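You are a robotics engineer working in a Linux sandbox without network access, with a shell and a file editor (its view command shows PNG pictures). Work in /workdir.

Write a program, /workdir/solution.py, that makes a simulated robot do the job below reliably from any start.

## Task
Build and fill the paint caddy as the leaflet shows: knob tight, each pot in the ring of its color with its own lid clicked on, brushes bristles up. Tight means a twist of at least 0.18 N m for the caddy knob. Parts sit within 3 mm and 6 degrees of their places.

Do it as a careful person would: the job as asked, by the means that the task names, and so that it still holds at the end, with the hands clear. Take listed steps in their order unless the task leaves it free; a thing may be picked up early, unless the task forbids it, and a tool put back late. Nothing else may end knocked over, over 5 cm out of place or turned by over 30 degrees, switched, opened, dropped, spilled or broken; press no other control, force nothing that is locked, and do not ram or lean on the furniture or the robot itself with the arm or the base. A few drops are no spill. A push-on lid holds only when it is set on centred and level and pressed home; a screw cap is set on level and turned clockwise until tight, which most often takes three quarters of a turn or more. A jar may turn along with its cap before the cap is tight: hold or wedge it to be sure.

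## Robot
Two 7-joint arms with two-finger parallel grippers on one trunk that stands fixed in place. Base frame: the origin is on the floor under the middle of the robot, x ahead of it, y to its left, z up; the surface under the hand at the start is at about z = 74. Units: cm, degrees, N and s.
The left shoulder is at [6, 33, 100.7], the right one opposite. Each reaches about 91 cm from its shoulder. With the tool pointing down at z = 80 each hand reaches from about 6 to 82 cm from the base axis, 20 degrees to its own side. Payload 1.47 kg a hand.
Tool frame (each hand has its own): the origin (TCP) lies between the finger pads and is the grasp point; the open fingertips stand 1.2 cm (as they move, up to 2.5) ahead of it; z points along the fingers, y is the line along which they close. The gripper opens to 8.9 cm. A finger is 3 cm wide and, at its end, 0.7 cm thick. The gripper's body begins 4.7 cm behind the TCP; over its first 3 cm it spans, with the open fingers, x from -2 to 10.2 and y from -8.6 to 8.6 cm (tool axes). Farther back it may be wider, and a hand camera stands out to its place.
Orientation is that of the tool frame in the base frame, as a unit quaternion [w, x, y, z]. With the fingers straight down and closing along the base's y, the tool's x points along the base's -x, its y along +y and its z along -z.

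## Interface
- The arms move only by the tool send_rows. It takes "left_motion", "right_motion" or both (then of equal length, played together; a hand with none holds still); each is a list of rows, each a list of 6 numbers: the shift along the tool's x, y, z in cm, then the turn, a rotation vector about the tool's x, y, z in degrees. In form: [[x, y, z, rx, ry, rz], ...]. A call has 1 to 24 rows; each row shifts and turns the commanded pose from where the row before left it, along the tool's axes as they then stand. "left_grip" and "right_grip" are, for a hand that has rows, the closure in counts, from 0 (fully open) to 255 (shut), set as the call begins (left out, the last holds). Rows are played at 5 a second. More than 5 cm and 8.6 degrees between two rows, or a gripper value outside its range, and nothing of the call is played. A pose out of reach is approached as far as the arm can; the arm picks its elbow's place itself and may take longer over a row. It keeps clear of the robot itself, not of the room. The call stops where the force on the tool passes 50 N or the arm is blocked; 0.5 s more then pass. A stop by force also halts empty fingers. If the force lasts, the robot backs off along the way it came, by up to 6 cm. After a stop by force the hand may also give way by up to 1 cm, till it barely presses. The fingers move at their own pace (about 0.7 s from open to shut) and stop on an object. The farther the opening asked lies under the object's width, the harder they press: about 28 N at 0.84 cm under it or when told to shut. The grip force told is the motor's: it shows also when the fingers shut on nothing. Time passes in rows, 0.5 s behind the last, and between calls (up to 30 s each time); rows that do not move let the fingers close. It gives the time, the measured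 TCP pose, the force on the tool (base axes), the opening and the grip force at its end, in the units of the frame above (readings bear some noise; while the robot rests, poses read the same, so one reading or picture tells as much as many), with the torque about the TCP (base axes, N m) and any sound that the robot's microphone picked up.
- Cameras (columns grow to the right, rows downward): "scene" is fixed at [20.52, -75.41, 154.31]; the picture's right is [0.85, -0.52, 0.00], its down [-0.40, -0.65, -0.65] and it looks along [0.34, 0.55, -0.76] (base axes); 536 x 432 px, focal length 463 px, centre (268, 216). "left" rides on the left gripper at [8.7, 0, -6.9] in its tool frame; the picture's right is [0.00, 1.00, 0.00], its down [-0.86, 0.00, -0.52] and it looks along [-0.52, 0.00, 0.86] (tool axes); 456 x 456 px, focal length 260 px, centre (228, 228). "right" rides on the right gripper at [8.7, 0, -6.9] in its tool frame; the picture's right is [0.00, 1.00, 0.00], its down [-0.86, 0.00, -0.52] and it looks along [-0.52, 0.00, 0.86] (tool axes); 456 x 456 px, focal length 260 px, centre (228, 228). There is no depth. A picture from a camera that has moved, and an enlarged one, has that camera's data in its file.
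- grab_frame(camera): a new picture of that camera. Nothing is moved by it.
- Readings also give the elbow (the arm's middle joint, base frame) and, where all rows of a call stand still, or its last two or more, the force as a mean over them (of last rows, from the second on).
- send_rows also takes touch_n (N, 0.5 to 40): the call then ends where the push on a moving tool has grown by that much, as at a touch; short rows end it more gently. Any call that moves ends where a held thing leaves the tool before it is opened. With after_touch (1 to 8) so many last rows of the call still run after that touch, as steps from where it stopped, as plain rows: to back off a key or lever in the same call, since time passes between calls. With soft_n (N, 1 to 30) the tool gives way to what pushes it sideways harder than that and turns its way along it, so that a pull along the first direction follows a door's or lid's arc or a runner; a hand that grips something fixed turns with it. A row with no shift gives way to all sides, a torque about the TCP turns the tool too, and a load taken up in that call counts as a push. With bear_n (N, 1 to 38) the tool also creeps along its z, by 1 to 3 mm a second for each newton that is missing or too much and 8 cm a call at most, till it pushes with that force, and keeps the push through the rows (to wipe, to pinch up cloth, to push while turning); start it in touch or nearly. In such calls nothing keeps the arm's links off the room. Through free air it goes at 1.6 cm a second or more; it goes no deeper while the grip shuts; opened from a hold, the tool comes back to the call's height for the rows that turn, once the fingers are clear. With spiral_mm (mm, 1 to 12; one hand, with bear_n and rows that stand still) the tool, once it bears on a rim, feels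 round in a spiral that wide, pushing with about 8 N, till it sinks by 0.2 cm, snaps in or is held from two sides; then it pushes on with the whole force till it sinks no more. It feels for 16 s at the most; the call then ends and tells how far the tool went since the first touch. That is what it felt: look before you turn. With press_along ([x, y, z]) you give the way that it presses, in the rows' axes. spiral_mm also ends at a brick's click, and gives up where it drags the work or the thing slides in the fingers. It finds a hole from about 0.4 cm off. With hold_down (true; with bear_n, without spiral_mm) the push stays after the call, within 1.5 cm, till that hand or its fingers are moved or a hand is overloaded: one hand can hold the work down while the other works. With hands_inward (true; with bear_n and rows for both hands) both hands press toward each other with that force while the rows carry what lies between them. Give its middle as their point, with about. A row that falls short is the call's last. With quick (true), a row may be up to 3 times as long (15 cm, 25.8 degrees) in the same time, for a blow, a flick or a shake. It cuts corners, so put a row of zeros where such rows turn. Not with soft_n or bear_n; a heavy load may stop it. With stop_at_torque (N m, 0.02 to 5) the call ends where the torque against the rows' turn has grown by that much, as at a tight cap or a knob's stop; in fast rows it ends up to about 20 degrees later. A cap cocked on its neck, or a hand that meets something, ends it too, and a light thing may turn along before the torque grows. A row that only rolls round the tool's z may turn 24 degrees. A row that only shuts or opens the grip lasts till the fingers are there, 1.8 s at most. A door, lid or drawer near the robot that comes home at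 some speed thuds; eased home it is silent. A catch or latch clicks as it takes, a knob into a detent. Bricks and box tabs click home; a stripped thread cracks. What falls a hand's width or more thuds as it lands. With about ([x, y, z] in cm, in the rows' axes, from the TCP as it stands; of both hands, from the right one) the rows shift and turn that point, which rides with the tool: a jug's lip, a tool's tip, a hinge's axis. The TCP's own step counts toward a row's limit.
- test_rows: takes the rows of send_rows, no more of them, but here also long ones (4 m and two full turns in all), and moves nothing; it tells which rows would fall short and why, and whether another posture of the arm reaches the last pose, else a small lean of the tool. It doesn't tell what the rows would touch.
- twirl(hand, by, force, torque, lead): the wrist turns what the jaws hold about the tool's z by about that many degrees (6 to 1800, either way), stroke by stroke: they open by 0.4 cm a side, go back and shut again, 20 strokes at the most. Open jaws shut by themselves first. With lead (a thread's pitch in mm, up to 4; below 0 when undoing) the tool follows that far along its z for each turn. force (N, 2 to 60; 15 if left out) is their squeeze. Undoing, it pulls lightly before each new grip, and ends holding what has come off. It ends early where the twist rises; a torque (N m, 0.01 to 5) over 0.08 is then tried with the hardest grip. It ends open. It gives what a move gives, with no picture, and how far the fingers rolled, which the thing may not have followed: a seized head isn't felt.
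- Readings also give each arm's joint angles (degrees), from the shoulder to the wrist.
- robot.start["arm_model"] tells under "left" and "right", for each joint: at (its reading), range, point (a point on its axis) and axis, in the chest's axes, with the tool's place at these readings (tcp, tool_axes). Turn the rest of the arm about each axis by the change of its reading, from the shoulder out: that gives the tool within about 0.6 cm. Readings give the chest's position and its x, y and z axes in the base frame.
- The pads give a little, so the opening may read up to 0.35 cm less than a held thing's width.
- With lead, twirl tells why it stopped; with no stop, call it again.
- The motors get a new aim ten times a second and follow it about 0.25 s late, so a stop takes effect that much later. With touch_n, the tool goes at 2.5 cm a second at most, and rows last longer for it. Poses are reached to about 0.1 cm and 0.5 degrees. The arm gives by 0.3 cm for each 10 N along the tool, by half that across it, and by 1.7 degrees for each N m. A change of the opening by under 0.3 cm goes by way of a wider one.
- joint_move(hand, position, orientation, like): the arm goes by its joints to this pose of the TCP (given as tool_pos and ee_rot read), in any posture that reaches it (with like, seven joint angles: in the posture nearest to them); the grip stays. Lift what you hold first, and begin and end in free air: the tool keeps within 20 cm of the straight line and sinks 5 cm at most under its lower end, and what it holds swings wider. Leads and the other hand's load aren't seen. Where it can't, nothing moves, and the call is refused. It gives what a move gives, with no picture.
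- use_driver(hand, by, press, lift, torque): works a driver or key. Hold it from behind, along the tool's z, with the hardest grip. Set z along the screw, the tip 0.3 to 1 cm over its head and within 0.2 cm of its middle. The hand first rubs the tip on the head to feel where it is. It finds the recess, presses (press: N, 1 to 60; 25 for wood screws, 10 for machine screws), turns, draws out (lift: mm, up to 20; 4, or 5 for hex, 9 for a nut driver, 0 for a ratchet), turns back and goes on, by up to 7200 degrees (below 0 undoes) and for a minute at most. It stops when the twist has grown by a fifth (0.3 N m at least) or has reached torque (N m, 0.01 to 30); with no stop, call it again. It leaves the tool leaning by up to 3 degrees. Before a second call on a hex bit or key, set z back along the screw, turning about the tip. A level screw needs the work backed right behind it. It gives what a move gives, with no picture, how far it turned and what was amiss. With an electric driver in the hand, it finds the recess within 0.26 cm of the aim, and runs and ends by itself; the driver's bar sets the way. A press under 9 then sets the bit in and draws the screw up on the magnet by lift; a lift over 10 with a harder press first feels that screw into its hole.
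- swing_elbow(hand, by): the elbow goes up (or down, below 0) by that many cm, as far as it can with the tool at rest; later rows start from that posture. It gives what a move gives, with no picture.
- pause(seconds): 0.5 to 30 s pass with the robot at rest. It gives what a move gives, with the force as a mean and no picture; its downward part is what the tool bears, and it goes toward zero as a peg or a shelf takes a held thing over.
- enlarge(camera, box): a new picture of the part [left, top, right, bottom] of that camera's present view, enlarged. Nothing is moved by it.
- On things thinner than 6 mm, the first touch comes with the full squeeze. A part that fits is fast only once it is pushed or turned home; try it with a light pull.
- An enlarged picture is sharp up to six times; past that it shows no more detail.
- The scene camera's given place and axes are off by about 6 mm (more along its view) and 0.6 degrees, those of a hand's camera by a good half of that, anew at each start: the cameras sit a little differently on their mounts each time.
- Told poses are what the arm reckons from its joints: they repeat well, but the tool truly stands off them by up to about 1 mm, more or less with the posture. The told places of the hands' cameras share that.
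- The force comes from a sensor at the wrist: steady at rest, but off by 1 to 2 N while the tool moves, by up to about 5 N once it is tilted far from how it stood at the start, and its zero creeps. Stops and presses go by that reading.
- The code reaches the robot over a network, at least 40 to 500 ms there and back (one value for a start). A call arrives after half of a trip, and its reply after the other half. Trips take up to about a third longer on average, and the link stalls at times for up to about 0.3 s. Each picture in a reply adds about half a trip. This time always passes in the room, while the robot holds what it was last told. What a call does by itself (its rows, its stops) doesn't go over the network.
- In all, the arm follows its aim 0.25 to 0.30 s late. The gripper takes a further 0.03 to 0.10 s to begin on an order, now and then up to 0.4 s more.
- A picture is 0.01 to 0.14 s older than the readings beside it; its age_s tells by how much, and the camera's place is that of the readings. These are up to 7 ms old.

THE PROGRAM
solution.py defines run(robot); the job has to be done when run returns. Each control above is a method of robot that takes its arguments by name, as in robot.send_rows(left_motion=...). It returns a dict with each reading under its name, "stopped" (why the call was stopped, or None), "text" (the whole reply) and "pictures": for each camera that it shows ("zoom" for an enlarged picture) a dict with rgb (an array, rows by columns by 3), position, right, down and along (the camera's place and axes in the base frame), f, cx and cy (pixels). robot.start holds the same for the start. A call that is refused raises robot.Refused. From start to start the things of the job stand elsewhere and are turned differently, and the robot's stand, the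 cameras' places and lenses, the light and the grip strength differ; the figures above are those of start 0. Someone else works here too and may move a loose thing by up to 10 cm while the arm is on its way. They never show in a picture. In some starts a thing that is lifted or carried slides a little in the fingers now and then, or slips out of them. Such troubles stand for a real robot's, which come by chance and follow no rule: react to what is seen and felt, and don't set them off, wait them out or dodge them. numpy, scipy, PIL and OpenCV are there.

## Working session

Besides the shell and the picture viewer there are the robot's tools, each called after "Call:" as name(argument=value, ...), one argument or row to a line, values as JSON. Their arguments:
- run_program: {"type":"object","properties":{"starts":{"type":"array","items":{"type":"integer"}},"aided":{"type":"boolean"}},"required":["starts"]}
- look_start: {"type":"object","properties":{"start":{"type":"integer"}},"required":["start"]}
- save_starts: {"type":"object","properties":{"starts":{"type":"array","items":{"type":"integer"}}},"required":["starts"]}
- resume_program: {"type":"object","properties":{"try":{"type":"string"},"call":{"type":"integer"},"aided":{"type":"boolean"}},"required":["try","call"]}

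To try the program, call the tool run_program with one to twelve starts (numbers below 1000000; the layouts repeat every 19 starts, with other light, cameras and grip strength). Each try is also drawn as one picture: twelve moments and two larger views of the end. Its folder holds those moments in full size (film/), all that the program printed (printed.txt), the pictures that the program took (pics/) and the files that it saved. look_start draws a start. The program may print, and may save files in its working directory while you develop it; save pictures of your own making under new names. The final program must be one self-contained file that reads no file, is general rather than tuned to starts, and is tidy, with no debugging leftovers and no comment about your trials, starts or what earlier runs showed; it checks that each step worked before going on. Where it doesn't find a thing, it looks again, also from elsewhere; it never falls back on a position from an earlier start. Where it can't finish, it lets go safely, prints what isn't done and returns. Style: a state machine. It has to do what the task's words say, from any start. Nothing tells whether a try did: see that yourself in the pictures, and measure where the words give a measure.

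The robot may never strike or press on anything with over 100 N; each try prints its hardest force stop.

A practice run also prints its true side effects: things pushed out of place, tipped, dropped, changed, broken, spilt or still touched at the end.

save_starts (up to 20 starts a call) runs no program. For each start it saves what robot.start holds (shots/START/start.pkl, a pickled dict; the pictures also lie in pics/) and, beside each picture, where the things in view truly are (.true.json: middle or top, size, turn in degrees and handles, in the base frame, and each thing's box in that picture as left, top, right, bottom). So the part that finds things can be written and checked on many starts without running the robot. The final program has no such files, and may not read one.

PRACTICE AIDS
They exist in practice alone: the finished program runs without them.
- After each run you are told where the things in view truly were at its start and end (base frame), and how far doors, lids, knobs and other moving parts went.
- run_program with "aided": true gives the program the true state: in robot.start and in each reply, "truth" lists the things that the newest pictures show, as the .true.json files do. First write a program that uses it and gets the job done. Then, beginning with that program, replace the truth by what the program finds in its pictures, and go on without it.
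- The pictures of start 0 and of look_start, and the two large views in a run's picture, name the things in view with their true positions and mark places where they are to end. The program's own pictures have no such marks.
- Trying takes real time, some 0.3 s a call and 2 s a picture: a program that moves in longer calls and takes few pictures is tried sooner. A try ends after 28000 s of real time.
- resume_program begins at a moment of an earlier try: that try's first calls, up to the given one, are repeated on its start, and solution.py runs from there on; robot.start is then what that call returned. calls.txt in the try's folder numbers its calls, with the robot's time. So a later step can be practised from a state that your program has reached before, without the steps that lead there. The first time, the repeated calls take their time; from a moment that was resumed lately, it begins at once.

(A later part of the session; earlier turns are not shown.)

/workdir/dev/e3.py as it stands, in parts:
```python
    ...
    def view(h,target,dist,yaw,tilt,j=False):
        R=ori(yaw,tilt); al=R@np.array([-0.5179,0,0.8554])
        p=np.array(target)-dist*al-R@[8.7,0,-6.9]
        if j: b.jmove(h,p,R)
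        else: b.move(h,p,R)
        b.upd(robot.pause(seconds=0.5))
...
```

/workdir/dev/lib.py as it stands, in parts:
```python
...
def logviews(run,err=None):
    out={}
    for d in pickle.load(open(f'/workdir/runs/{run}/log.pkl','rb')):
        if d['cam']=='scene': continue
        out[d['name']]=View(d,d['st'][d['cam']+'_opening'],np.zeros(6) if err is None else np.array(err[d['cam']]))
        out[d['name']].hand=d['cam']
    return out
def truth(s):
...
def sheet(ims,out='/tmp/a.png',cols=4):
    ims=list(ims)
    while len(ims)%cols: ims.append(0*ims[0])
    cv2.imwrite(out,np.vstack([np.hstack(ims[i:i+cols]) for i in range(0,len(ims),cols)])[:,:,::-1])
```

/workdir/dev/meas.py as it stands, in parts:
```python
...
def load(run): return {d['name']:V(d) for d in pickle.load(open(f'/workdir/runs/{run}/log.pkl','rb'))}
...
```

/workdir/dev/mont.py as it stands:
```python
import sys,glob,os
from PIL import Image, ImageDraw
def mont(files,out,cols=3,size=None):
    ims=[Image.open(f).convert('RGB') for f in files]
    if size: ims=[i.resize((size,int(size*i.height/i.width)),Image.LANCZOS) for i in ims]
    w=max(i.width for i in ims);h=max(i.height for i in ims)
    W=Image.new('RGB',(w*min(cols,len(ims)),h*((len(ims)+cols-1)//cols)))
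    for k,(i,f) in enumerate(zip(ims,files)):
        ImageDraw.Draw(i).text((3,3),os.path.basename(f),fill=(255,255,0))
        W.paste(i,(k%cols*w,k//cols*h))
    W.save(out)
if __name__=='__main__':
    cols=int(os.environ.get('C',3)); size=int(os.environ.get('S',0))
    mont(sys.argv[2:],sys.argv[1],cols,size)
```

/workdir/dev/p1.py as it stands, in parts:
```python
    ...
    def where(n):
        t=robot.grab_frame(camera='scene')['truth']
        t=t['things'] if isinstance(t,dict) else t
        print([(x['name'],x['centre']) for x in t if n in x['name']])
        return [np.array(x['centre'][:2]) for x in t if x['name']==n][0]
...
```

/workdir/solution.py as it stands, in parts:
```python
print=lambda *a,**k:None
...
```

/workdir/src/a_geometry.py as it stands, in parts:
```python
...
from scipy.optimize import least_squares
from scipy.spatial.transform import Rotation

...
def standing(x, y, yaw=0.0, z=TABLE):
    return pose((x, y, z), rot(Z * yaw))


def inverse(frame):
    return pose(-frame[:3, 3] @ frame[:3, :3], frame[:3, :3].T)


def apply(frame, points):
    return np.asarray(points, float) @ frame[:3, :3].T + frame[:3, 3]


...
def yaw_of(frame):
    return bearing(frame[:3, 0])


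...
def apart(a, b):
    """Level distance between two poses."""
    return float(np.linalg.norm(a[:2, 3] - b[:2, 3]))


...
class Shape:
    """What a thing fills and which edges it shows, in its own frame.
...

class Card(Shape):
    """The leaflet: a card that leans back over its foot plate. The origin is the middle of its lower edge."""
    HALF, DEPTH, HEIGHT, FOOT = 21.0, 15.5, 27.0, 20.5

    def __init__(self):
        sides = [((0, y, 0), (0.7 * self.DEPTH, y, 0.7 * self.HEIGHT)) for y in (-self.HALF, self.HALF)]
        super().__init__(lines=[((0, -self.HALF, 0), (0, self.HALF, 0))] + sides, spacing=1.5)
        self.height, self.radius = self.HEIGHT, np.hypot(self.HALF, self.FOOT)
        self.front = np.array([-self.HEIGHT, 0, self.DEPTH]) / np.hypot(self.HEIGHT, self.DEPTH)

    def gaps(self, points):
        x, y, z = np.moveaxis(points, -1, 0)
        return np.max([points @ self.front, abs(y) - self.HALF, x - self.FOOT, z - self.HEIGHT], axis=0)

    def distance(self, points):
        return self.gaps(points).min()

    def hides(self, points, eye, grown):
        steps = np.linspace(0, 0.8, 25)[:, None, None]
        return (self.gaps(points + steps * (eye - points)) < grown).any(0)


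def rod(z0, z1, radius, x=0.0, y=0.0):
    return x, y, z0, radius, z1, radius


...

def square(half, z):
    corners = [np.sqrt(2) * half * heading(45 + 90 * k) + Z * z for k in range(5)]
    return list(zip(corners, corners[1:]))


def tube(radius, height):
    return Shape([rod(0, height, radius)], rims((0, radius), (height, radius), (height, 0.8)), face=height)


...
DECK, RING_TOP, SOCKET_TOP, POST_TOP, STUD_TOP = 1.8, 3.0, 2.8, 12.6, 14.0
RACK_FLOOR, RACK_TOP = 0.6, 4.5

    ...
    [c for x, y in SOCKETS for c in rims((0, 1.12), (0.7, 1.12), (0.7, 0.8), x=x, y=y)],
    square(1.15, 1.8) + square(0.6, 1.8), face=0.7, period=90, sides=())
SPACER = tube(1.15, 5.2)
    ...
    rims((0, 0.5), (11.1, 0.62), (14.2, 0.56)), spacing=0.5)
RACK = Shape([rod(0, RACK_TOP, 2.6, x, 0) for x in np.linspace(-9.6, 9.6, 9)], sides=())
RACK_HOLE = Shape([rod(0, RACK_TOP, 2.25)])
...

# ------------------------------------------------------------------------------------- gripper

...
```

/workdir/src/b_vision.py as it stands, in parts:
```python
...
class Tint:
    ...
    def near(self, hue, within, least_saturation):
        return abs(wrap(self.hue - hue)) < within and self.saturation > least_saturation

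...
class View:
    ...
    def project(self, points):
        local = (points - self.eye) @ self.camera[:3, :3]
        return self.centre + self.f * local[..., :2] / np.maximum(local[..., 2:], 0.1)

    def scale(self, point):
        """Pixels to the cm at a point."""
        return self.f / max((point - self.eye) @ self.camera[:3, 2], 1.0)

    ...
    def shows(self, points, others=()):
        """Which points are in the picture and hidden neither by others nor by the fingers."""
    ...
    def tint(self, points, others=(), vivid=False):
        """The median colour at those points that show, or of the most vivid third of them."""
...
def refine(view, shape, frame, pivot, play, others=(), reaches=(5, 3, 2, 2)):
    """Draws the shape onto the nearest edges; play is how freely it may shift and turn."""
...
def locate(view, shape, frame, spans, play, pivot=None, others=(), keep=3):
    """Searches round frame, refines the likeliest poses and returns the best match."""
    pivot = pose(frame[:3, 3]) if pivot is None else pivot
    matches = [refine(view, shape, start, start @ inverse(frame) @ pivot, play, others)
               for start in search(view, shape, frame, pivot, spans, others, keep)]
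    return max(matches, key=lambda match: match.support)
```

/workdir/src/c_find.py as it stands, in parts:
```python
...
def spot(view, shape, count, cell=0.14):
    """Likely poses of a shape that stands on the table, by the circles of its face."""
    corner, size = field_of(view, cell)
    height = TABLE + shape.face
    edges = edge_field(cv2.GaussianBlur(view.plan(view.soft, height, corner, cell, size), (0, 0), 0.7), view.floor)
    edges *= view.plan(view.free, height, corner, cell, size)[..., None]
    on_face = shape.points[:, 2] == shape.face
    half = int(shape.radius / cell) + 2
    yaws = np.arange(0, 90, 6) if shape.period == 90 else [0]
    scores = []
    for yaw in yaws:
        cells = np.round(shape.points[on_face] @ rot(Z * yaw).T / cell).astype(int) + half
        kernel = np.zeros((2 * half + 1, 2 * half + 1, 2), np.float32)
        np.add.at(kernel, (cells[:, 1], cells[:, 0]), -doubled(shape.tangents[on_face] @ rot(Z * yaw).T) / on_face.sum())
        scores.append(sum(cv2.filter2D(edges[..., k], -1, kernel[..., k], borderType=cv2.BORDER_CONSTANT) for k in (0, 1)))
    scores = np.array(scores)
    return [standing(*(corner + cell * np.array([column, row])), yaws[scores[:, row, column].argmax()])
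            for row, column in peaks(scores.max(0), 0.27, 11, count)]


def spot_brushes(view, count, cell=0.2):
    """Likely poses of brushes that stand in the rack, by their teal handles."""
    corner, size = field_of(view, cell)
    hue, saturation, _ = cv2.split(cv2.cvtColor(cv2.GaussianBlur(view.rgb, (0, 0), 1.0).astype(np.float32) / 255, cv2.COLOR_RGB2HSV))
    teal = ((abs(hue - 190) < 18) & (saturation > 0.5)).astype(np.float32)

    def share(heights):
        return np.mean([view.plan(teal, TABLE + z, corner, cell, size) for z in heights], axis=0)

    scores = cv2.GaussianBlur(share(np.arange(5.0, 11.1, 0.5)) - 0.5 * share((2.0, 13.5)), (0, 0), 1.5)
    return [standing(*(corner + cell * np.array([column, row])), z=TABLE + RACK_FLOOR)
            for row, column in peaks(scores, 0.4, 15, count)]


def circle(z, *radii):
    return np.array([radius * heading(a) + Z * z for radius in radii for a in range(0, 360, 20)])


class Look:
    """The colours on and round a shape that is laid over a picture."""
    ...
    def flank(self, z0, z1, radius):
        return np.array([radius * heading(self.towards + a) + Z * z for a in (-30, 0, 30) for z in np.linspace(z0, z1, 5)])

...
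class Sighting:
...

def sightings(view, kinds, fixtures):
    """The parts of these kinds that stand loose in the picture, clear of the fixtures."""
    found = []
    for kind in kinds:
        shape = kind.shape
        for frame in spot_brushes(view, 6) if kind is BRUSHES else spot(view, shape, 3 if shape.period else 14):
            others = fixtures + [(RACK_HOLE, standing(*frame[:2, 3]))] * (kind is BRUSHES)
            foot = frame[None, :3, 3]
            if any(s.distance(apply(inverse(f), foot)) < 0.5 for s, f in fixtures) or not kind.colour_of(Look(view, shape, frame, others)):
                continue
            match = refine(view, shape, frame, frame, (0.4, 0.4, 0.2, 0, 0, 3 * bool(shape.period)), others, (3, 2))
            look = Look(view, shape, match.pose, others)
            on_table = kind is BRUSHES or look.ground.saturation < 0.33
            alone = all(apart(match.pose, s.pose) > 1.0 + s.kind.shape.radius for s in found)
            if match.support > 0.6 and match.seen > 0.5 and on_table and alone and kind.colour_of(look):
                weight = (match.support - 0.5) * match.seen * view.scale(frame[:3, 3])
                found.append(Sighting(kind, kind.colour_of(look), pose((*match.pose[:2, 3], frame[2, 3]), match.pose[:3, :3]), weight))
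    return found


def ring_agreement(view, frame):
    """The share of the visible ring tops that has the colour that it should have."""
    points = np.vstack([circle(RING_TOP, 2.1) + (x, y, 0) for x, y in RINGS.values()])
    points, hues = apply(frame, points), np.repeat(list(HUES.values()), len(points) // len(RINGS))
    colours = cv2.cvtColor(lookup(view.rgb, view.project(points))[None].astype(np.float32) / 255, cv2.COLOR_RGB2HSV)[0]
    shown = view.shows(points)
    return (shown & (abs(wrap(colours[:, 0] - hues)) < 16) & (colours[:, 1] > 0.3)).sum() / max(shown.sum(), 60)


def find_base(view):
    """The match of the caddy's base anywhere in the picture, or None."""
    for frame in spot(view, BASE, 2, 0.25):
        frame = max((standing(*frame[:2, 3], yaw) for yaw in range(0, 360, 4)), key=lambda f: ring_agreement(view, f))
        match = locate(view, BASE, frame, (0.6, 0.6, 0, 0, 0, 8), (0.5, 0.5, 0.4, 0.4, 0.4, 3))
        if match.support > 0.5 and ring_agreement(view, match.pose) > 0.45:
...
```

```bash
cd /workdir && cat > /tmp/t6.py <<'EOF'
exec(open('/workdir/dev/lib.py').read())
ims=[]
for r in sorted(glob.glob('/workdir/runs/01[01]_start*')):
    s=int(r.split('start')[1])
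    D=logviews(os.path.basename(r)); T=truth(s)
    B=[T[k] for k in T if k.startswith('brush ') and k[-1].isdigit()]
    c=np.mean([b[:3,3] for b in B],0)+[0,0,7]
    best=max((v for n,v in D.items() if n[-1] in 'ab'),key=lambda v:-np.linalg.norm(v.project(c)-228))
    u=best.project(c).astype(int); u=np.clip(u,[150,110],[306,346])
    ims.append(cv2.resize(best.rgb[u[1]-110:u[1]+110,u[0]-150:u[0]+150],None,fx=1.3,fy=1.3,interpolation=cv2.INTER_CUBIC))
    ts=[Look(best,BRUSH,b) for b in B]
    print(s,[tuple(np.round(list(vars(l.at(l.flank(6,10.5,.66),vivid=True)).values()),2).tolist()) for l in ts], [k for k in T if 'rack' in k], yaw_of(T[[k for k in T if 'rack' in k][0]]) if any('rack' in k for k in T) else '')
sheet(ims)
EOF
python3 /tmp/t6.py
```

```text
0 [(188.18, 0.43, 0.4), (193.77, 0.58, 0.42), (193.24, 0.67, 0.4), (192.63, 0.76, 0.39)] [] 
1 [(192.41, 0.44, 0.52), (188.57, 0.35, 0.4), (190.67, 0.47, 0.38), (192.38, 0.63, 0.39)] [] 
2 [(195.0, 0.66, 0.38), (194.06, 0.73, 0.35), (193.97, 0.8, 0.36), (193.33, 0.82, 0.35)] [] 
3 [(190.15, 0.75, 0.34), (189.41, 0.71, 0.28), (188.73, 0.77, 0.28), (nan, nan, nan)] [] 
10 [(191.43, 0.51, 0.32), (189.41, 0.64, 0.31), (186.0, 0.43, 0.27), (35.33, 0.5, 0.42)] [] 
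11 [(188.0, 0.38, 0.31), (191.43, 0.56, 0.29), (191.58, 0.71, 0.31), (191.11, 0.72, 0.29)] [] 
13 [(196.25, 0.61, 0.31), (180.0, 0.68, 0.27), (35.09, 0.5, 0.42), (36.0, 0.18, 0.22)] [] 
14 [(194.75, 0.62, 0.38), (190.43, 0.61, 0.3), (189.6, 0.68, 0.29), (189.8, 0.73, 0.26)] [] 
15 [(192.0, 0.65, 0.45), (192.31, 0.72, 0.43), (191.16, 0.78, 0.43), (191.84, 0.77, 0.39)] [] 
17 [(33.49, 0.41, 0.41), (190.24, 0.44, 0.37), (192.69, 0.57, 0.36), (191.61, 0.67, 0.36)] [] 
4 [(188.57, 0.31, 0.35), (192.31, 0.48, 0.32), (193.58, 0.66, 0.31), (193.45, 0.75, 0.3)] [] 
5 [(32.31, 0.45, 0.34), (187.69, 0.46, 0.33), (189.13, 0.6, 0.3), (188.0, 0.59, 0.3)] [] 
6 [(194.48, 0.68, 0.33), (193.0, 0.75, 0.31), (190.38, 0.8, 0.25), (190.91, 0.4, 0.21)] [] 
7 [(33.33, 0.36, 0.29), (193.33, 0.55, 0.38), (193.0, 0.65, 0.36), (192.0, 0.77, 0.36)] [] 
8 [(37.06, 0.38, 0.35), (187.69, 0.46, 0.33), (190.71, 0.63, 0.35), (191.61, 0.73, 0.33)] [] 
9 [(197.14, 0.6, 0.36), (192.19, 0.71, 0.35), (194.57, 0.79, 0.35), (195.0, 0.83, 0.34)] [] 
```

View /tmp/a.png

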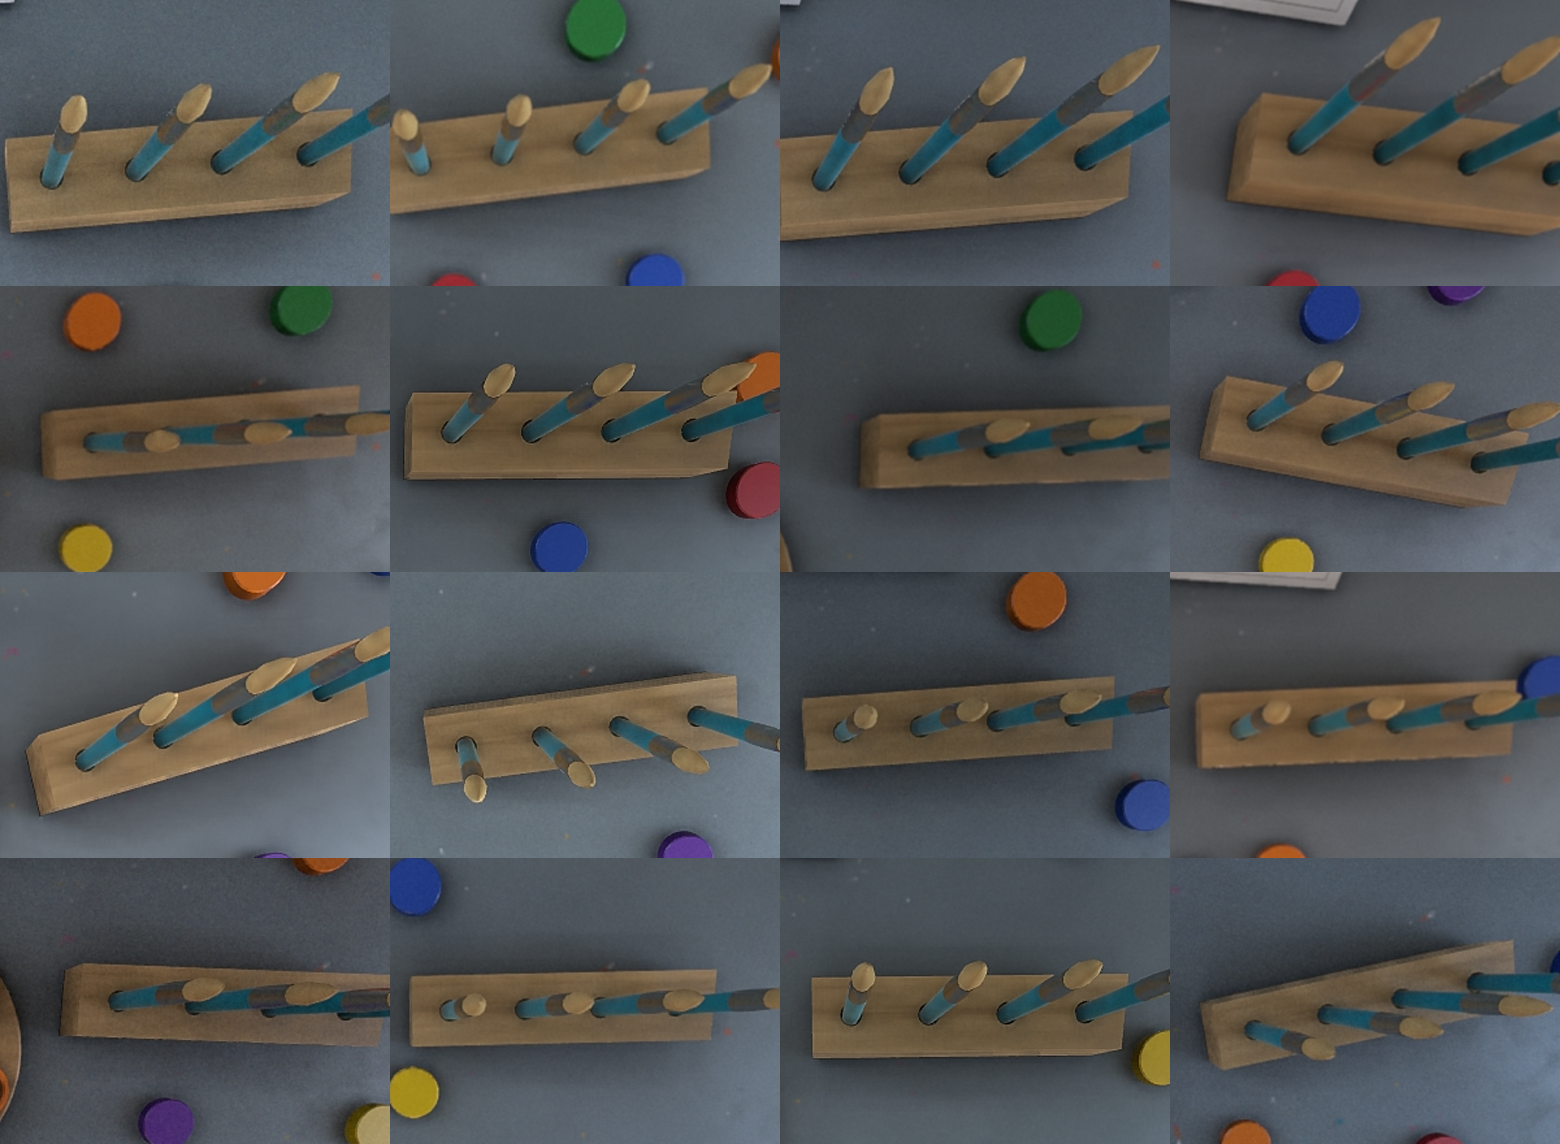

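```bash
cd /workdir && ls runs/008_start12 runs/008_start12/film runs/011_start5/film; python3 - <<'EOF'
import pickle,numpy as np
s=pickle.load(open('/workdir/shots/0/start.pkl','rb'))
m=s['arm_model']['left']
print({k:v for k,v in m.items()} if isinstance(m,dict) else m)
EOF
C=2 S=760 python3 dev/mont.py /tmp/b.png $(ls runs/011_start5/film/* | sed -n '5p;8p;10p;12p'); cat dev/m2.py
```

```text
runs/008_start12:
calls.txt
film
film.png
log.pkl
pics
printed.txt
solution.py
z_g0.png
z_g1.png
z_g2.png
z_h0.png
z_h1.png
z_h2.png
z_k0.png
z_k1.png
z_k2.png
z_k3.png
z_k4.png
z_sp0.png
z_sp1.png
z_sp2.png

runs/008_start12/film:
00_0s.png
01_16s.png
02_23s.png
03_34s.png
04_49s.png
05_54s.png
06_67s.png
07_73s.png
08_92s.png
09_165s.png
10_226s.png
11_262s.png

runs/011_start5/film:
00_0s.png
01_8s.png
02_8s.png
03_13s.png
04_13s.png
05_18s.png
06_18s.png
07_24s.png
08_24s.png
09_30s.png
10_30s.png
11_31s.png
{'at': [39.26, -16.36, -14.71, 121.51, -4.26, 74.32, -153.66], 'range': [[-175.0, 175.0], [-116.0, 118.0], [-175.0, 175.0], [-3.0, 181.0], [-175.0, 175.0], [-95.0, 178.0], [-175.0, 175.0]], 'point': [[6.0, 33.0, 0.0], [6.0, 33.0, 0.0], [-0.39, 38.22, 28.11], [4.22, 36.17, 29.54], [35.92, 21.17, 27.77], [35.92, 21.17, 27.77], [42.75, 17.8, 18.07]], 'axis': [[0.0, 0.0, -1.0], [0.6328, 0.7743, 0.0], [0.2181, -0.1783, -0.9595], [0.4234, 0.9031, -0.0715], [-0.8636, 0.4262, 0.2692], [0.4425, 0.8967, -0.0001], [-0.0009, 0.0005, 1.0]], 'slides': [False, False, False, False, False, False, False], 'tcp': [42.76, 17.79, 3.09], 'tool_axes': [[-1.0, -0.0012, -0.0009], [-0.0012, 1.0, -0.0005], [0.0009, -0.0005, -1.0]]}
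from meas import *
import m1
D=load('006_start12')
x=dict(x=56.85,y=-9.17,z=74,yaw=-91.1,Rr=7.31,ro=2.25,ri=1.85,ch=.15,zr=2.99,zt=1.79,Rs=3.205,so=.98,zs=2.79,zb=1.63,Rb=10.2,c0=0,c1=0,c2=0,c3=0,c4=0,c5=0)
vs=[D[f'base{i}'] for i in range(5)]
fr=['x','y','yaw']+[f'c{i}' for i in range(6)]
x=fit(m1.model,x,vs,free=fr,wins=(12,8,6,4,3,2,2),verbose=False);show(x)
c=m1.cal(x)
def off(x,v):
    k=v.name[-1]; return np.array([x['x']+x['dx'+k],x['y']+x['dy'+k],74+x['dz'+k]])
def tube(x,v):
    C=off(x,v);cam=v.pose(c)[0]
    L=[circ(C+[0,0,x['h']],x['r']),arc(C+[0,0,x['h']],x['rc'],cam,True),arc(C+[0,0,x['h']-x['ch']],x['ri'],cam,False,half=.8)]
    if v.name[-1]!='0': L+=[arc(C,x['r'],cam)]+sil(C,x['r'],0.5+74,x['r'],74+x['h']-.3,cam)
    return *cat(L),c
def pot(x,v):
    C=off(x,v);cam=v.pose(c)[0]
    L=[circ(C+[0,0,x['h']],x['rn']),circ(C+[0,0,x['h']],x['ri'])]
    if v.name[-1]!='0': L+=[arc(C+[0,0,x['zb']],x['r'],cam,half=1),arc(C+[0,0,x['hn']],x['rn'],cam,half=1),arc(C+[0,0,x['hp']],x['ri'],cam,False,half=.6)]+sil(C,x['r'],0.5+74,x['r'],74+x['hn']-.3,cam)
    return *cat(L),c
def knob(x,v):
    C=off(x,v);cam=v.pose(c)[0]
    L=[circ(C+[0,0,x['h']],x['r'],100)]
    if v.name[-1]!='0': L+=[arc(C,x['rn'],cam,half=.8),arc(C+[0,0,x['hn']],x['r'],cam,half=1.4,n=50)]
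    if v.name[-1]=='3': L+=sil(C,x['rn'],0.2+74,x['rn'],74+x['hn']-.3,cam)+sil(C,x['r'],0.2+74+x['hn'],x['r'],74+x['h']-.2,cam)
    return *cat(L),c
def holder(x,v):
    C=off(x,v);cam=v.pose(c)[0];L=[]
    for i in range(4):
        a=np.radians(x['yaw']+45+90*i); e=np.array([np.cos(a),np.sin(a),0]); e2=np.array([-e[1],e[0],0]); p=C+x['Rs']*e
        L+=[circ(p+[0,0,x['hr']],x['ro'],32,a-2.5,a+2.5),arc(p+[0,0,x['hr']-x['ch']],x['ri'],cam,True,n=12,half=.8),circ(p+[0,0,x['hr']],x['ri']+x['ch'],24)]
        if v.name[-1]!='0' and i in (0,1,2,3): L+=[arc(p,x['ro'],cam,n=10,half=.7)]
        for k,z in(('hub',x['h']),('hc',x['h']),('hi',x['h']-x['ch2'])):
            L+=[seg(C+x[k]*2**.5*e+[0,0,z],C+x[k]*2**.5*e2+[0,0,z],12)]
    return *cat(L),c
def go(name,m,x0,fixed=()):
    x=dict(x0); 
    for k in '0123':
        for a in 'xyz': x['d'+a+k]=0
    vs=[D[f'{name}{i}'] for i in range(4)]
    pr={k:(0,.02) for k in x if k[0]=='d'}
    x=fit(m,x,vs,free=['x','y']+list(pr),wins=(14,10,6),prior=pr,verbose=False)
    x=fit(m,x,vs,free=[k for k in x if k not in fixed],wins=(6,4,3,2),prior=pr,verbose=False);print(name);show(x)
    draw(m,x,vs,f'/tmp/f_{name}.png',cols=4)
go('spacer',tube,dict(x=49.3,y=9.9,h=5.2,r=1.125,rc=.82,ri=.74,ch=.08),('h',))
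go('grip',tube,dict(x=69.3,y=28.1,h=4,r=1.325,rc=.82,ri=.74,ch=.08),('h',))
go('pot',pot,dict(x=47.6,y=18.3,h=3.8,r=1.8,rn=1.72,ri=1.47,hn=3.0,zb=0,hp=2.6),('h',))
p=D['knob0'].at(235*456/400,170*456/400,76.6,c);print(p)
go('knob',knob,dict(x=p[0],y=p[1],h=2.6,r=1.5,rn=1.2,hn=1.5))
go('holder',holder,dict(x=71.4,y=19.7,yaw=-70,h=1.8,Rs=3.2,hr=.8,ro=1.12,ri=.7,ch=.15,hub=1.15,hc=.68,hi=.53,ch2=.15),('h',))
```

View /tmp/b.png

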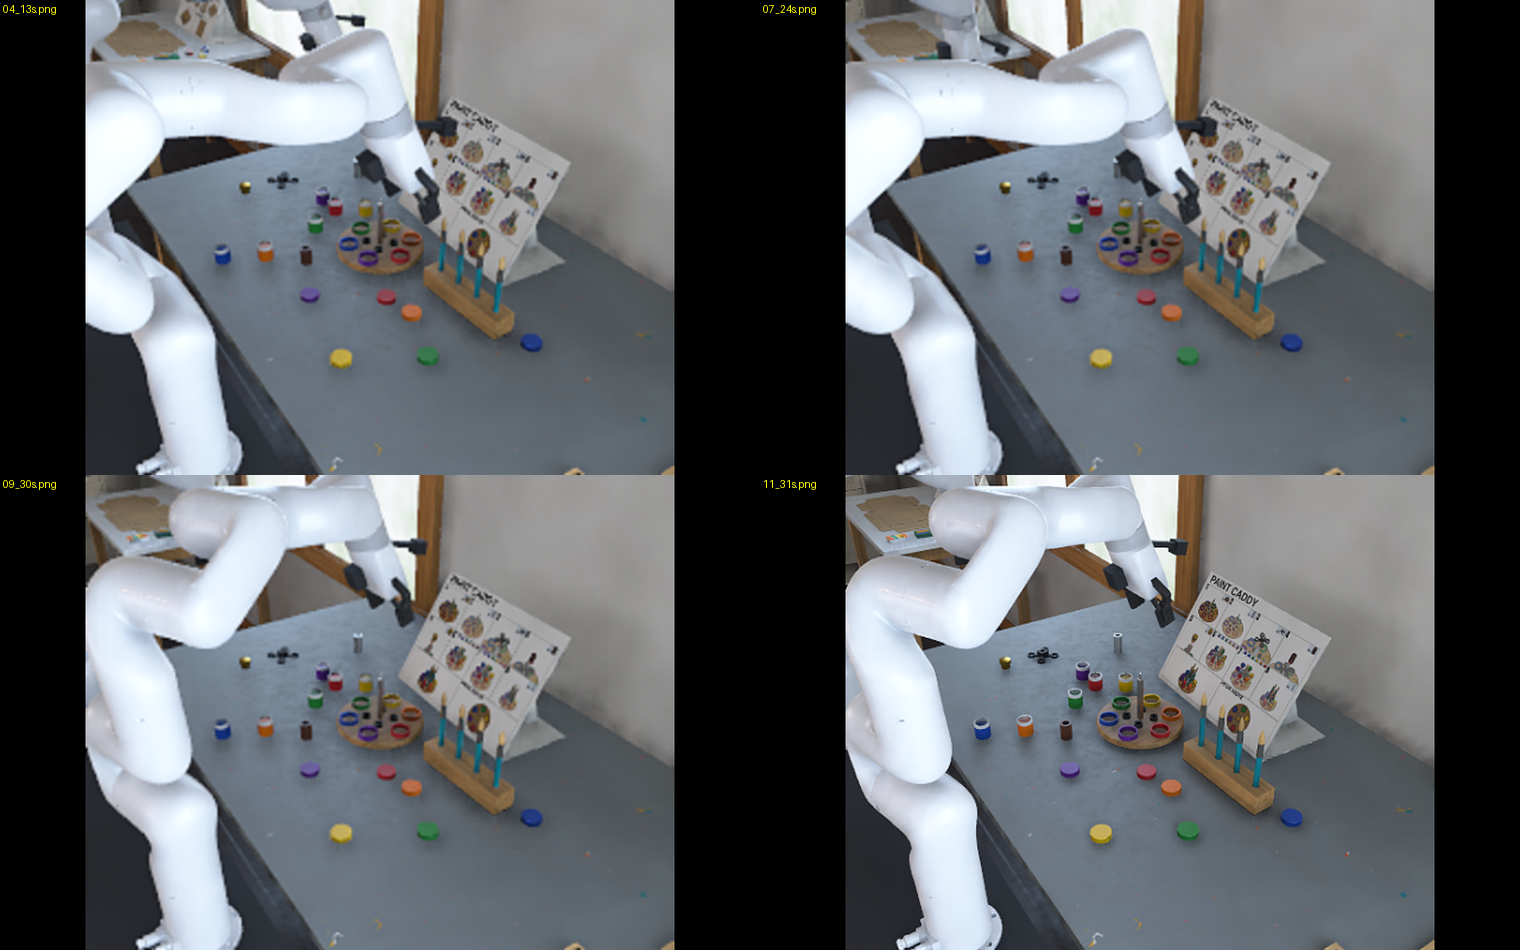

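```bash
cd /workdir && python3 - <<'EOF'
import re
p='src/a_geometry.py'; s=open(p).read()
a=s.index('class Card(Shape):'); b=s.index('def rod(')
s=s[:a]+'''class Block(Shape):
    """A convex thing that stands on the table, given by its corners and the edges that it shows."""

    def __init__(self, corners, lines, **traits):
        super().__init__(lines=lines, **traits)
        corners = np.array(corners, float)
        planes = np.unique(ConvexHull(corners).equations.round(6), axis=0)
        self.planes = planes[planes[:, 2] > -0.99]
        self.height, self.radius = corners[:, 2].max(), np.hypot(*corners[:, :2].T).max()

    def gaps(self, points):
        return points @ self.planes[:, :3].T + self.planes[:, 3]

    def distance(self, points):
        return self.gaps(points).max(1).min()

    def hides(self, points, eye, grown):
        rates = (eye - points) @ self.planes[:, :3].T + 1e-9
        crossings = (grown - self.gaps(points)) / rates
        return np.where(rates < 0, crossings, 0).max(1).clip(0) < np.where(rates > 0, crossings, 1).min(1).clip(max=1)


'''+s[b:]
a=s.index('def square('); b=s.index('def tube(')
s=s[:a]+'''def corners_of(half_x, half_y, z):
    return [(x * half_x, y * half_y, z) for x, y in ((1, 1), (-1, 1), (-1, -1), (1, -1))]


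def rectangle(half_x, half_y, z):
    corners = corners_of(half_x, half_y, z)
    return list(zip(corners, corners[1:] + corners[:1]))


'''+s[b:]
s=s.replace('square(1.15, 1.8) + square(0.6, 1.8)','rectangle(1.15, 1.15, 1.8) + rectangle(0.6, 0.6, 1.8)')
a=s.index('RACK = Shape('); b=s.index('# ------------------------------------------------------------------------------------- gripper')
s=s[:a]+'''RACK = Block(corners_of(11.2, 2.25, 0) + corners_of(11.2, 2.25, RACK_TOP),
             rectangle(11.2, 2.25, 0) + rectangle(11.2, 2.25, RACK_TOP), face=RACK_TOP, period=180, spacing=0.4)
LEAFLET = Block([(x, y, z) for x, z in ((0, 0), (15.5, 27), (20.5, 27), (20.5, 0)) for y in (-21, 21)],
                [((0, -21, 0), (0, 21, 0))] + [((0, y, 0), (10.9, y, 19)) for y in (-21, 21)], spacing=1.5)


'''+s[b:]
s=s.replace('RACK_FLOOR, RACK_TOP = 0.6, 4.5','RACK_FLOOR, RACK_TOP, RACK_HOLES = 0.6, 4.5, (-8.25, -2.75, 2.75, 8.25)')
s=s.replace('from scipy.spatial.transform import Rotation','from scipy.spatial import ConvexHull\nfrom scipy.spatial.transform import Rotation')
open(p,'w').write(s)

p='src/c_find.py'; s=open(p).read()
a=s.index('def spot_brushes('); b=s.index('def circle(')
s=s[:a]+s[b:]
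s=s.replace("    yaws = np.arange(0, 90, 6) if shape.period == 90 else [0]\n","    yaws = np.arange(0, shape.period, np.degrees(3 * cell / shape.radius)) if 0 < shape.period < 360 else [0]\n")
a=s.index('def sightings('); b=s.index('def ring_agreement(')
s=s[:a]+'''def sightings(view, kinds, fixtures):
    """The parts of these kinds that stand loose in the picture, clear of the fixtures."""
    found = []
    for kind in kinds:
        shape = kind.shape
        for frame in spot(view, shape, 3 if shape.period else 14):
            foot = frame[None, :3, 3]
            if any(s.distance(apply(inverse(f), foot)) < 0.5 for s, f in fixtures) or not kind.colour_of(Look(view, shape, frame, fixtures)):
                continue
            match = refine(view, shape, frame, frame, (0.4, 0.4, 0.2, 0, 0, 3 * bool(shape.period)), fixtures, (3, 2))
            look = Look(view, shape, match.pose, fixtures)
            alone = all(apart(match.pose, s.pose) > 1.0 + s.kind.shape.radius for s in found)
            if match.support > 0.6 and match.seen > 0.5 and look.ground.saturation < 0.33 and alone and kind.colour_of(look):
                weight = (match.support - 0.5) * match.seen * view.scale(frame[:3, 3])
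                found.append(Sighting(kind, kind.colour_of(look), on_table(match.pose), weight))
    return found


def on_table(frame):
    return standing(*frame[:2, 3], yaw_of(frame))


def find_rack(view):
    """The match of the wooden brush rack anywhere in the picture, or None."""
    rim = np.array([(x, y, RACK_TOP) for x in np.linspace(-10.4, 10.4, 9) for y in (-1.5, 1.5)])
    for frame in spot(view, RACK, 3, 0.25):
        match = locate(view, RACK, frame, (0.6, 0.4, 0, 0, 0, 3), (0.5, 0.5, 0.3, 0, 0, 3), frame)
        wood = [view.tint(apply(match.pose, points)).near(32, 14, 0.25) for points in np.split(rim, 3)]
        if match.support > 0.45 and match.seen > 0.7 and all(wood):
            return match
    return None


'''+s[b:]
open(p,'w').write(s)
EOF
cat > /tmp/t5.py <<'EOF'
exec(open('/workdir/dev/lib.py').read())
for r in sorted(glob.glob('/workdir/runs/01[01]_start*')):
    s=int(r.split('start')[1]); t0=time.time()
    D=logviews(os.path.basename(r)); T=truth(s)
    B=np.array([T[k][:2,3] for k in T if k.startswith('brush ') and k[-1].isdigit()])
    out=[]
    for n,v in D.items():
        m=find_rack(v)
        if m:
            H=apply(m.pose,[(x,0,0) for x in RACK_HOLES])[:,:2]
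            out.append(f"{n[0]+n.lstrip('leftright')}:{np.linalg.norm(H[:,None]-B,axis=2).min(0).max():.1f} s{m.support:.2f} v{m.seen:.2f}")
    print(s,round(time.time()-t0),' | '.join(out))
EOF
python3 /tmp/t5.py
```

```text
0 6 r1b:1.4 s0.61 v1.00
1 6 r1b:0.5 s0.66 v0.91 | r2:0.9 s0.75 v1.00 | r2b:0.9 s0.67 v1.00
2 6 r1b:1.4 s0.62 v1.00 | r2:0.2 s0.79 v1.00 | r2b:0.2 s0.75 v1.00
3 6 r1b:1.4 s0.59 v0.89 | r2b:4.0 s0.50 v0.93
10 6 l2:15.7 s0.50 v0.90 | r0:0.6 s0.64 v1.00 | r0a:2.5 s0.56 v0.90 | r1:0.4 s0.71 v1.00 | r1a:2.4 s0.63 v0.92 | r2:1.0 s0.71 v1.00 | r2b:0.7 s0.62 v1.00
11 6 r1:0.6 s0.78 v1.00 | r1a:0.2 s0.76 v1.00 | r2b:0.5 s0.72 v1.00
13 5 r0:1.1 s0.65 v1.00 | r0b:1.3 s0.55 v0.93 | r1:1.1 s0.78 v1.00 | r1b:1.4 s0.69 v0.95 | r2:1.1 s0.83 v0.91 | r2b:1.5 s0.80 v0.93
14 6 r1:0.8 s0.79 v1.00 | r1a:0.9 s0.76 v0.84 | r1b:2.3 s0.66 v0.84
15 6 r1:0.5 s0.79 v1.00 | r1a:0.1 s0.72 v0.83 | r2:0.2 s0.80 v1.00 | r2b:0.3 s0.76 v1.00
17 6 r0b:1.0 s0.72 v1.00 | r1:0.7 s0.74 v1.00 | r1b:1.2 s0.75 v1.00
4 6 r0:0.5 s0.66 v1.00 | r0a:0.5 s0.67 v1.00 | r1:0.5 s0.73 v1.00 | r1a:0.5 s0.72 v1.00 | r2:0.6 s0.82 v1.00 | r2b:0.6 s0.81 v1.00
5 6 r0:4.7 s0.52 v1.00 | r0a:0.5 s0.68 v1.00 | r1:0.8 s0.79 v1.00 | r1a:0.9 s0.77 v1.00 | r2:0.9 s0.81 v1.00 | r2b:0.9 s0.82 v1.00
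6 6 r0:0.5 s0.59 v1.00 | r0b:0.7 s0.56 v0.84 | r1b:1.5 s0.60 v0.93 | r2:0.4 s0.78 v0.96 | r2b:0.4 s0.78 v0.97
7 6 r0:0.8 s0.71 v1.00 | r0a:0.7 s0.72 v1.00 | r1:0.9 s0.76 v1.00 | r1a:1.0 s0.71 v1.00 | r2:0.7 s0.77 v1.00 | r2b:0.7 s0.76 v1.00
8 6 r1:0.3 s0.81 v1.00 | r1a:0.8 s0.70 v1.00 | r2b:1.0 s0.71 v1.00
9 6 r0:1.6 s0.61 v1.00 | r0a:3.1 s0.55 v0.94
```

```bash
cd /workdir && grep -n -A12 KNOB runs/008_start12/printed.txt | cut -c1-330; grep -n "twirl" runs/008_start12/printed.txt | cut -c1-420; sed -n '/^POT/,$p' runs/009_start12/printed.txt | grep -v '^zoom' | cut -c1-250 | head -60
```

```text
42:KNOB
43-go t 82.8 p [49.62 31.1  98.28] err [-0.13  0.06 -0.13] F [-0.5, 0.1, 0.5] M [0.0, -0.07, 0.0] o 4.59 0.1 | None []
44-go t 91.9 p [49.7  31.04 77.42] err [-0.05  0.   -0.03] F [-0.2, -0.5, -0.2] M [0.09, -0.04, 0.0] o 4.59 0.1 | None []
45-jaw t 93.2 p [49.72 31.04 77.44] err [-0.03  0.   -0.01] F [-0.5, -0.6, 0.5] M [0.1, -0.03, 0.0] o 2.96 27.6 | None []
46-go t 94.9 p [49.63 31.09 95.4 ] err [-0.12  0.05 -0.05] F [-0.3, -0.1, 0.0] M [0.01, -0.03, -0.01] o 2.96 28.0 | None []
47-go t 98.6 p [56.85 -9.09 95.12] err [-0.03  0.09  0.12] F [-0.5, -0.1, -0.9] M [0.03, -0.07, -0.01] o 2.96 27.8 | None []
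48-zoom k0 1.0
49-go t 100.5 p [56.75 -9.2  92.94] err [-0.13 -0.02 -0.06] F [-0.4, 0.1, -0.6] M [-0.01, -0.04, 0.0] o 2.96 28.1 | None []
50-go t 102.3 p [56.89 -9.18 90.79] err [0.01 0.   0.79] F [2.8, -2.2, -7.0] M [-0.02, -0.09, 0.0] o 2.96 27.9 | stopped in row 6 (left hand): the force on the tool changed by as much as was asked; the commanded pose now lies on the row's line, as far along as the tool got ["stopped in row 6 (left hand): the force on the tool ch
51-zoom k1 0.8
52-twirl t 164.9 p [56.88 -9.11 90.97] err [-0.01  0.07  0.18] F [-0.5, -0.3, 0.2] M [0.04, -0.07, 0.0] o 4.44 0.1 | None ['fingers rolled: 1020.0', 'strokes: 7']
53-zoom k2 1.0
54-twirl t 225.8 p [56.86 -9.1  90.66] err [-0.02  0.01 -0.31] F [-0.6, -0.4, 0.2] M [0.07, -0.08, -0.01] o 4.4 0.0 | None ['fingers rolled: 900.0', 'strokes: 6']
52:twirl t 164.9 p [56.88 -9.11 90.97] err [-0.01  0.07  0.18] F [-0.5, -0.3, 0.2] M [0.04, -0.07, 0.0] o 4.44 0.1 | None ['fingers rolled: 1020.0', 'strokes: 7']
54:twirl t 225.8 p [56.86 -9.1  90.66] err [-0.02  0.01 -0.31] F [-0.6, -0.4, 0.2] M [0.07, -0.08, -0.01] o 4.4 0.0 | None ['fingers rolled: 900.0', 'strokes: 6']
56:twirl t 261.4 p [56.96 -9.05 90.48] err [ 0.1   0.05 -0.18] F [-0.8, 0.1, 0.2] M [0.0, -0.11, -0.01] o 4.37 0.0 | the twist at the wrist rose to the torque asked for ['fingers rolled: 308.0', 'strokes: 4', 'stopped: the twist at the wrist rose to the torque asked for']
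POT
jmove left [47.6 18.3 98. ] err [-0.02  0.02 -0.01] t=269.2 real 3.2 stop=None J=[19.9, -6.0, -0.4, 121.6, -0.2, 64.2, -40.3]
go t 270.7 p [47.62 18.34 97.99] err [-0.03 -0.01 -0.01] F [-0.5, -0.4, -0.2] M [0.07, -0.06, 0.0] o 5.25 0.1 |  []
go t 279.3 p [47.66 18.37 78.09] err [ 0.01  0.02 -0.06] F [-0.4, -0.4, 0.1] M [0.07, -0.04, 0.0] o 5.25 0.1 |  []
jaw t 281.2 p [47.66 18.37 78.11] err [ 0.01  0.02 -0.04] F [-0.8, 0.4, 0.0] M [-0.06, -0.13, 0.0] o 3.55 27.5 |  []
go t 282.9 p [47.64 18.36 96.12] err [-0.01  0.01 -0.03] F [-0.5, -0.5, -0.3] M [0.08, -0.06, -0.01] o 3.55 27.6 |  []
go t 285.9 p [49.61 -9.05 96.  ] err [0.03 0.   0.  ] F [-0.5, -0.2, -0.4] M [0.03, -0.08, 0.0] o 3.55 27.3 |  []
go t 287.4 p [49.57 -9.04 85.09] err [-0.01  0.01  0.09] F [-1.0, -0.7, -0.6] M [0.11, -0.12, 0.01] o 3.55 28.0 |  []
go t 288.7 p [49.59 -9.04 82.01] err [0.01 0.01 0.01] F [-0.8, -0.4, -0.6] M [0.06, -0.11, 0.0] o 3.55 27.5 |  []
go t 290.6 p [49.63 -9.03 79.91] err [0.05 0.02 0.41] F [-0.3, -0.6, 0.0] M [0.1, -0.06, 0.0] o 3.55 27.7 | stopped in row 5 (left hand): the force on the tool changed  []
jaw t 291.9 p [49.63 -9.03 79.9 ] err [ 0.    0.   -0.01] F [-0.3, -0.4, -0.2] M [0.05, -0.04, 0.0] o 4.85 0.1 |  []
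go t 293.4 p [49.53 -8.95 95.86] err [-0.1   0.08 -0.05] F [-0.9, -0.1, -0.6] M [0.03, -0.12, 0.0] o 4.85 0.1 |  []
go t 297.2 p [ 40.1   40.14 104.92] err [ 0.1   0.14 -0.08] F [-0.9, -0.5, -0.3] M [0.07, -0.13, 0.0] o 4.85 0.0 |  []
LID
go t 300.5 p [ 52.12 -24.97  98.08] err [0.12 0.03 0.08] F [-0.3, 0.3, -0.3] M [-0.04, -0.06, 0.01] o 8.88 0.1 |  []
[('red pot lid', [52.0, -25.0, 74.6])]
go t 301.9 p [ 52.1  -25.01  98.04] err [ 0.1  -0.01  0.04] F [-0.2, -0.4, -0.3] M [0.04, -0.04, 0.01] o 5.7 0.1 |  []
go t 311.1 p [ 51.99 -24.99  76.72] err [-0.01  0.01 -0.03] F [-0.1, 0.0, -0.3] M [-0.01, -0.03, 0.01] o 5.7 0.0 |  []
jaw t 312.4 p [ 52.   -24.99  76.75] err [0.   0.01 0.  ] F [-0.1, -0.3, -0.1] M [0.04, -0.02, 0.02] o 4.07 28.6 |  []
go t 314.1 p [ 51.97 -25.02  94.85] err [-0.03 -0.02  0.1 ] F [0.0, -0.5, -0.2] M [0.07, 0.0, 0.02] o 4.07 28.2 |  []
go t 315.7 p [49.6  -9.09 94.06] err [ 0.02 -0.04  0.06] F [-0.4, -0.3, -0.5] M [0.03, -0.05, 0.01] o 4.07 27.8 |  []
go t 316.8 p [49.63 -9.04 87.05] err [0.05 0.01 0.05] F [-0.1, -0.2, -0.4] M [0.03, -0.02, 0.01] o 4.07 27.0 |  []
go t 318.0 p [49.59 -9.   84.04] err [0.01 0.05 0.04] F [-0.5, -0.1, -0.4] M [0.02, -0.06, 0.0] o 4.07 27.9 |  []
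go t 319.9 p [49.63 -9.01 81.7 ] err [0.05 0.04 1.2 ] F [-0.6, 0.4, -0.4] M [0.01, 0.0, 0.01] o 4.07 28.0 | stopped in row 7 (right hand): the force on the tool changed ['heard: snap']
go t 321.5 p [49.63 -9.02 81.66] err [ 0.   -0.01  0.06] F [-1.0, 0.5, -0.7] M [0.02, -0.05, 0.01] o 4.07 28.0 |  []
go t 322.8 p [49.63 -9.01 81.65] err [0.   0.   0.15] F [-0.9, -0.2, 2.1] M [0.06, -0.04, 0.0] o 4.07 28.0 |  []
go t 324.1 p [49.63 -9.01 81.66] err [0.   0.   0.26] F [-1.4, -0.8, 4.4] M [0.03, 0.01, 0.02] o 4.07 27.5 |  []
go t 325.3 p [49.63 -9.01 81.66] err [0.   0.   0.36] F [-1.1, 0.1, 5.9] M [0.04, 0.03, 0.02] o 4.07 28.0 |  []
go t 326.6 p [49.65 -8.99 81.66] err [0.02 0.02 0.46] F [-2.2, -0.8, 8.0] M [0.04, 0.08, 0.01] o 4.07 27.8 |  []
go t 327.9 p [49.65 -8.98 81.66] err [0.02 0.03 0.56] F [-2.6, -1.5, 9.9] M [0.08, 0.13, 0.02] o 4.07 28.1 |  []
go t 329.2 p [49.66 -8.96 81.65] err [0.03 0.05 0.65] F [-3.5, -1.3, 11.9] M [-0.03, 0.11, 0.01] o 4.07 27.2 |  []
go t 330.4 p [49.69 -8.94 81.61] err [0.06 0.07 0.71] F [-4.4, -1.6, 13.4] M [-0.05, 0.07, 0.0] o 4.07 27.6 |  []
go t 331.7 p [49.7  -8.93 81.53] err [0.07 0.08 0.73] F [-4.7, -2.0, 14.3] M [-0.01, 0.08, -0.02] o 4.07 27.9 |  []
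go t 333.0 p [49.69 -8.89 81.41] err [0.06 0.12 0.71] F [-5.0, -1.8, 14.3] M [-0.03, 0.06, -0.02] o 4.03 27.5 |  []
go t 334.2 p [49.68 -8.88 81.41] err [0.05 0.13 0.81] F [-5.0, -1.3, 15.7] M [0.03, 0.03, 0.0] o 4.03 27.3 |  []
go t 335.5 p [49.68 -8.88 81.4 ] err [0.05 0.13 0.9 ] F [-5.8, -1.5, 17.6] M [-0.03, 0.06, 0.01] o 4.03 28.0 |  []
go t 336.7 p [49.67 -8.9  81.41] err [0.04 0.11 0.41] F [-1.6, 0.7, 7.4] M [0.06, -0.06, 0.02] o 4.03 28.0 |  []
jaw t 338.2 p [49.66 -8.92 81.42] err [0.03 0.09 0.42] F [0.0, -0.1, -0.1] M [0.01, -0.01, 0.01] o 5.33 0.2 |  []
go t 339.2 p [49.68 -9.07 86.01] err [ 0.05 -0.06  0.01] F [0.2, -0.5, -0.5] M [0.04, 0.01, 0.02] o 5.33 0.1 |  []
go t 341.3 p [ 49.59  -8.99 103.95] err [-0.04  0.02 -0.05] F [-0.2, -0.3, -0.6] M [0.02, -0.03, 0.01] o 5.33 0.0 |  []
BRUSH
go t 344.8 p [ 65.61 -24.46 100.05] err [0.01 0.04 0.05] F [0.0, -0.1, -0.2] M [0.0, 0.01, 0.02] o 3.0 0.0 |  []
go t 350.2 p [ 65.53 -24.52  88.94] err [-0.07 -0.02  0.14] F [-0.2, -0.3, -0.4] M [0.04, -0.02, 0.02] o 3.0 0.1 |  []
jaw t 351.3 p [ 65.52 -24.52  88.94] err [-0.08 -0.02  0.14] F [-0.5, -0.1, -0.3] M [0.0, -0.07, 0.02] o 1.29 27.6 |  []
go t 353.2 p [ 65.57 -24.49 105.82] err [-0.03  0.01  0.02] F [0.0, 0.0, -0.9] M [0.0, -0.01, 0.02] o 1.29 27.9 |  []
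go t 355.1 p [ 59.12 -11.48 106.09] err [0.02 0.   0.09] F [-0.2, -0.3, -0.8] M [0.03, -0.03, 0.01] o 1.29 28.2 |  []
go t 356.3 p [ 59.11 -11.45 100.07] err [0.01 0.03 0.07] F [-0.1, 0.0, -0.1] M [-0.01, -0.01, 0.02] o 1.29 27.8 |  []
go t 361.9 p [ 59.15 -11.49  90.13] err [ 0.05 -0.01  0.63] F [-0.2, -0.1, 0.3] M [0.05, -0.12, 0.02] o 1.29 27.9 | stopped in row 21 (right hand): the force on the tool change []
jaw t 363.3 p [ 59.15 -11.49  90.12] err [ 0.    0.   -0.01] F [-0.4, -0.1, -0.2] M [0.0, -0.05, 0.02] o 2.63 0.0 |  []
go t 364.6 p [ 59.1  -11.56 100.01] err [-0.05 -0.07 -0.12] F [-0.4, -0.2, -1.1] M [0.0, -0.05, 0.03] o 2.63 0.0 |  []
```

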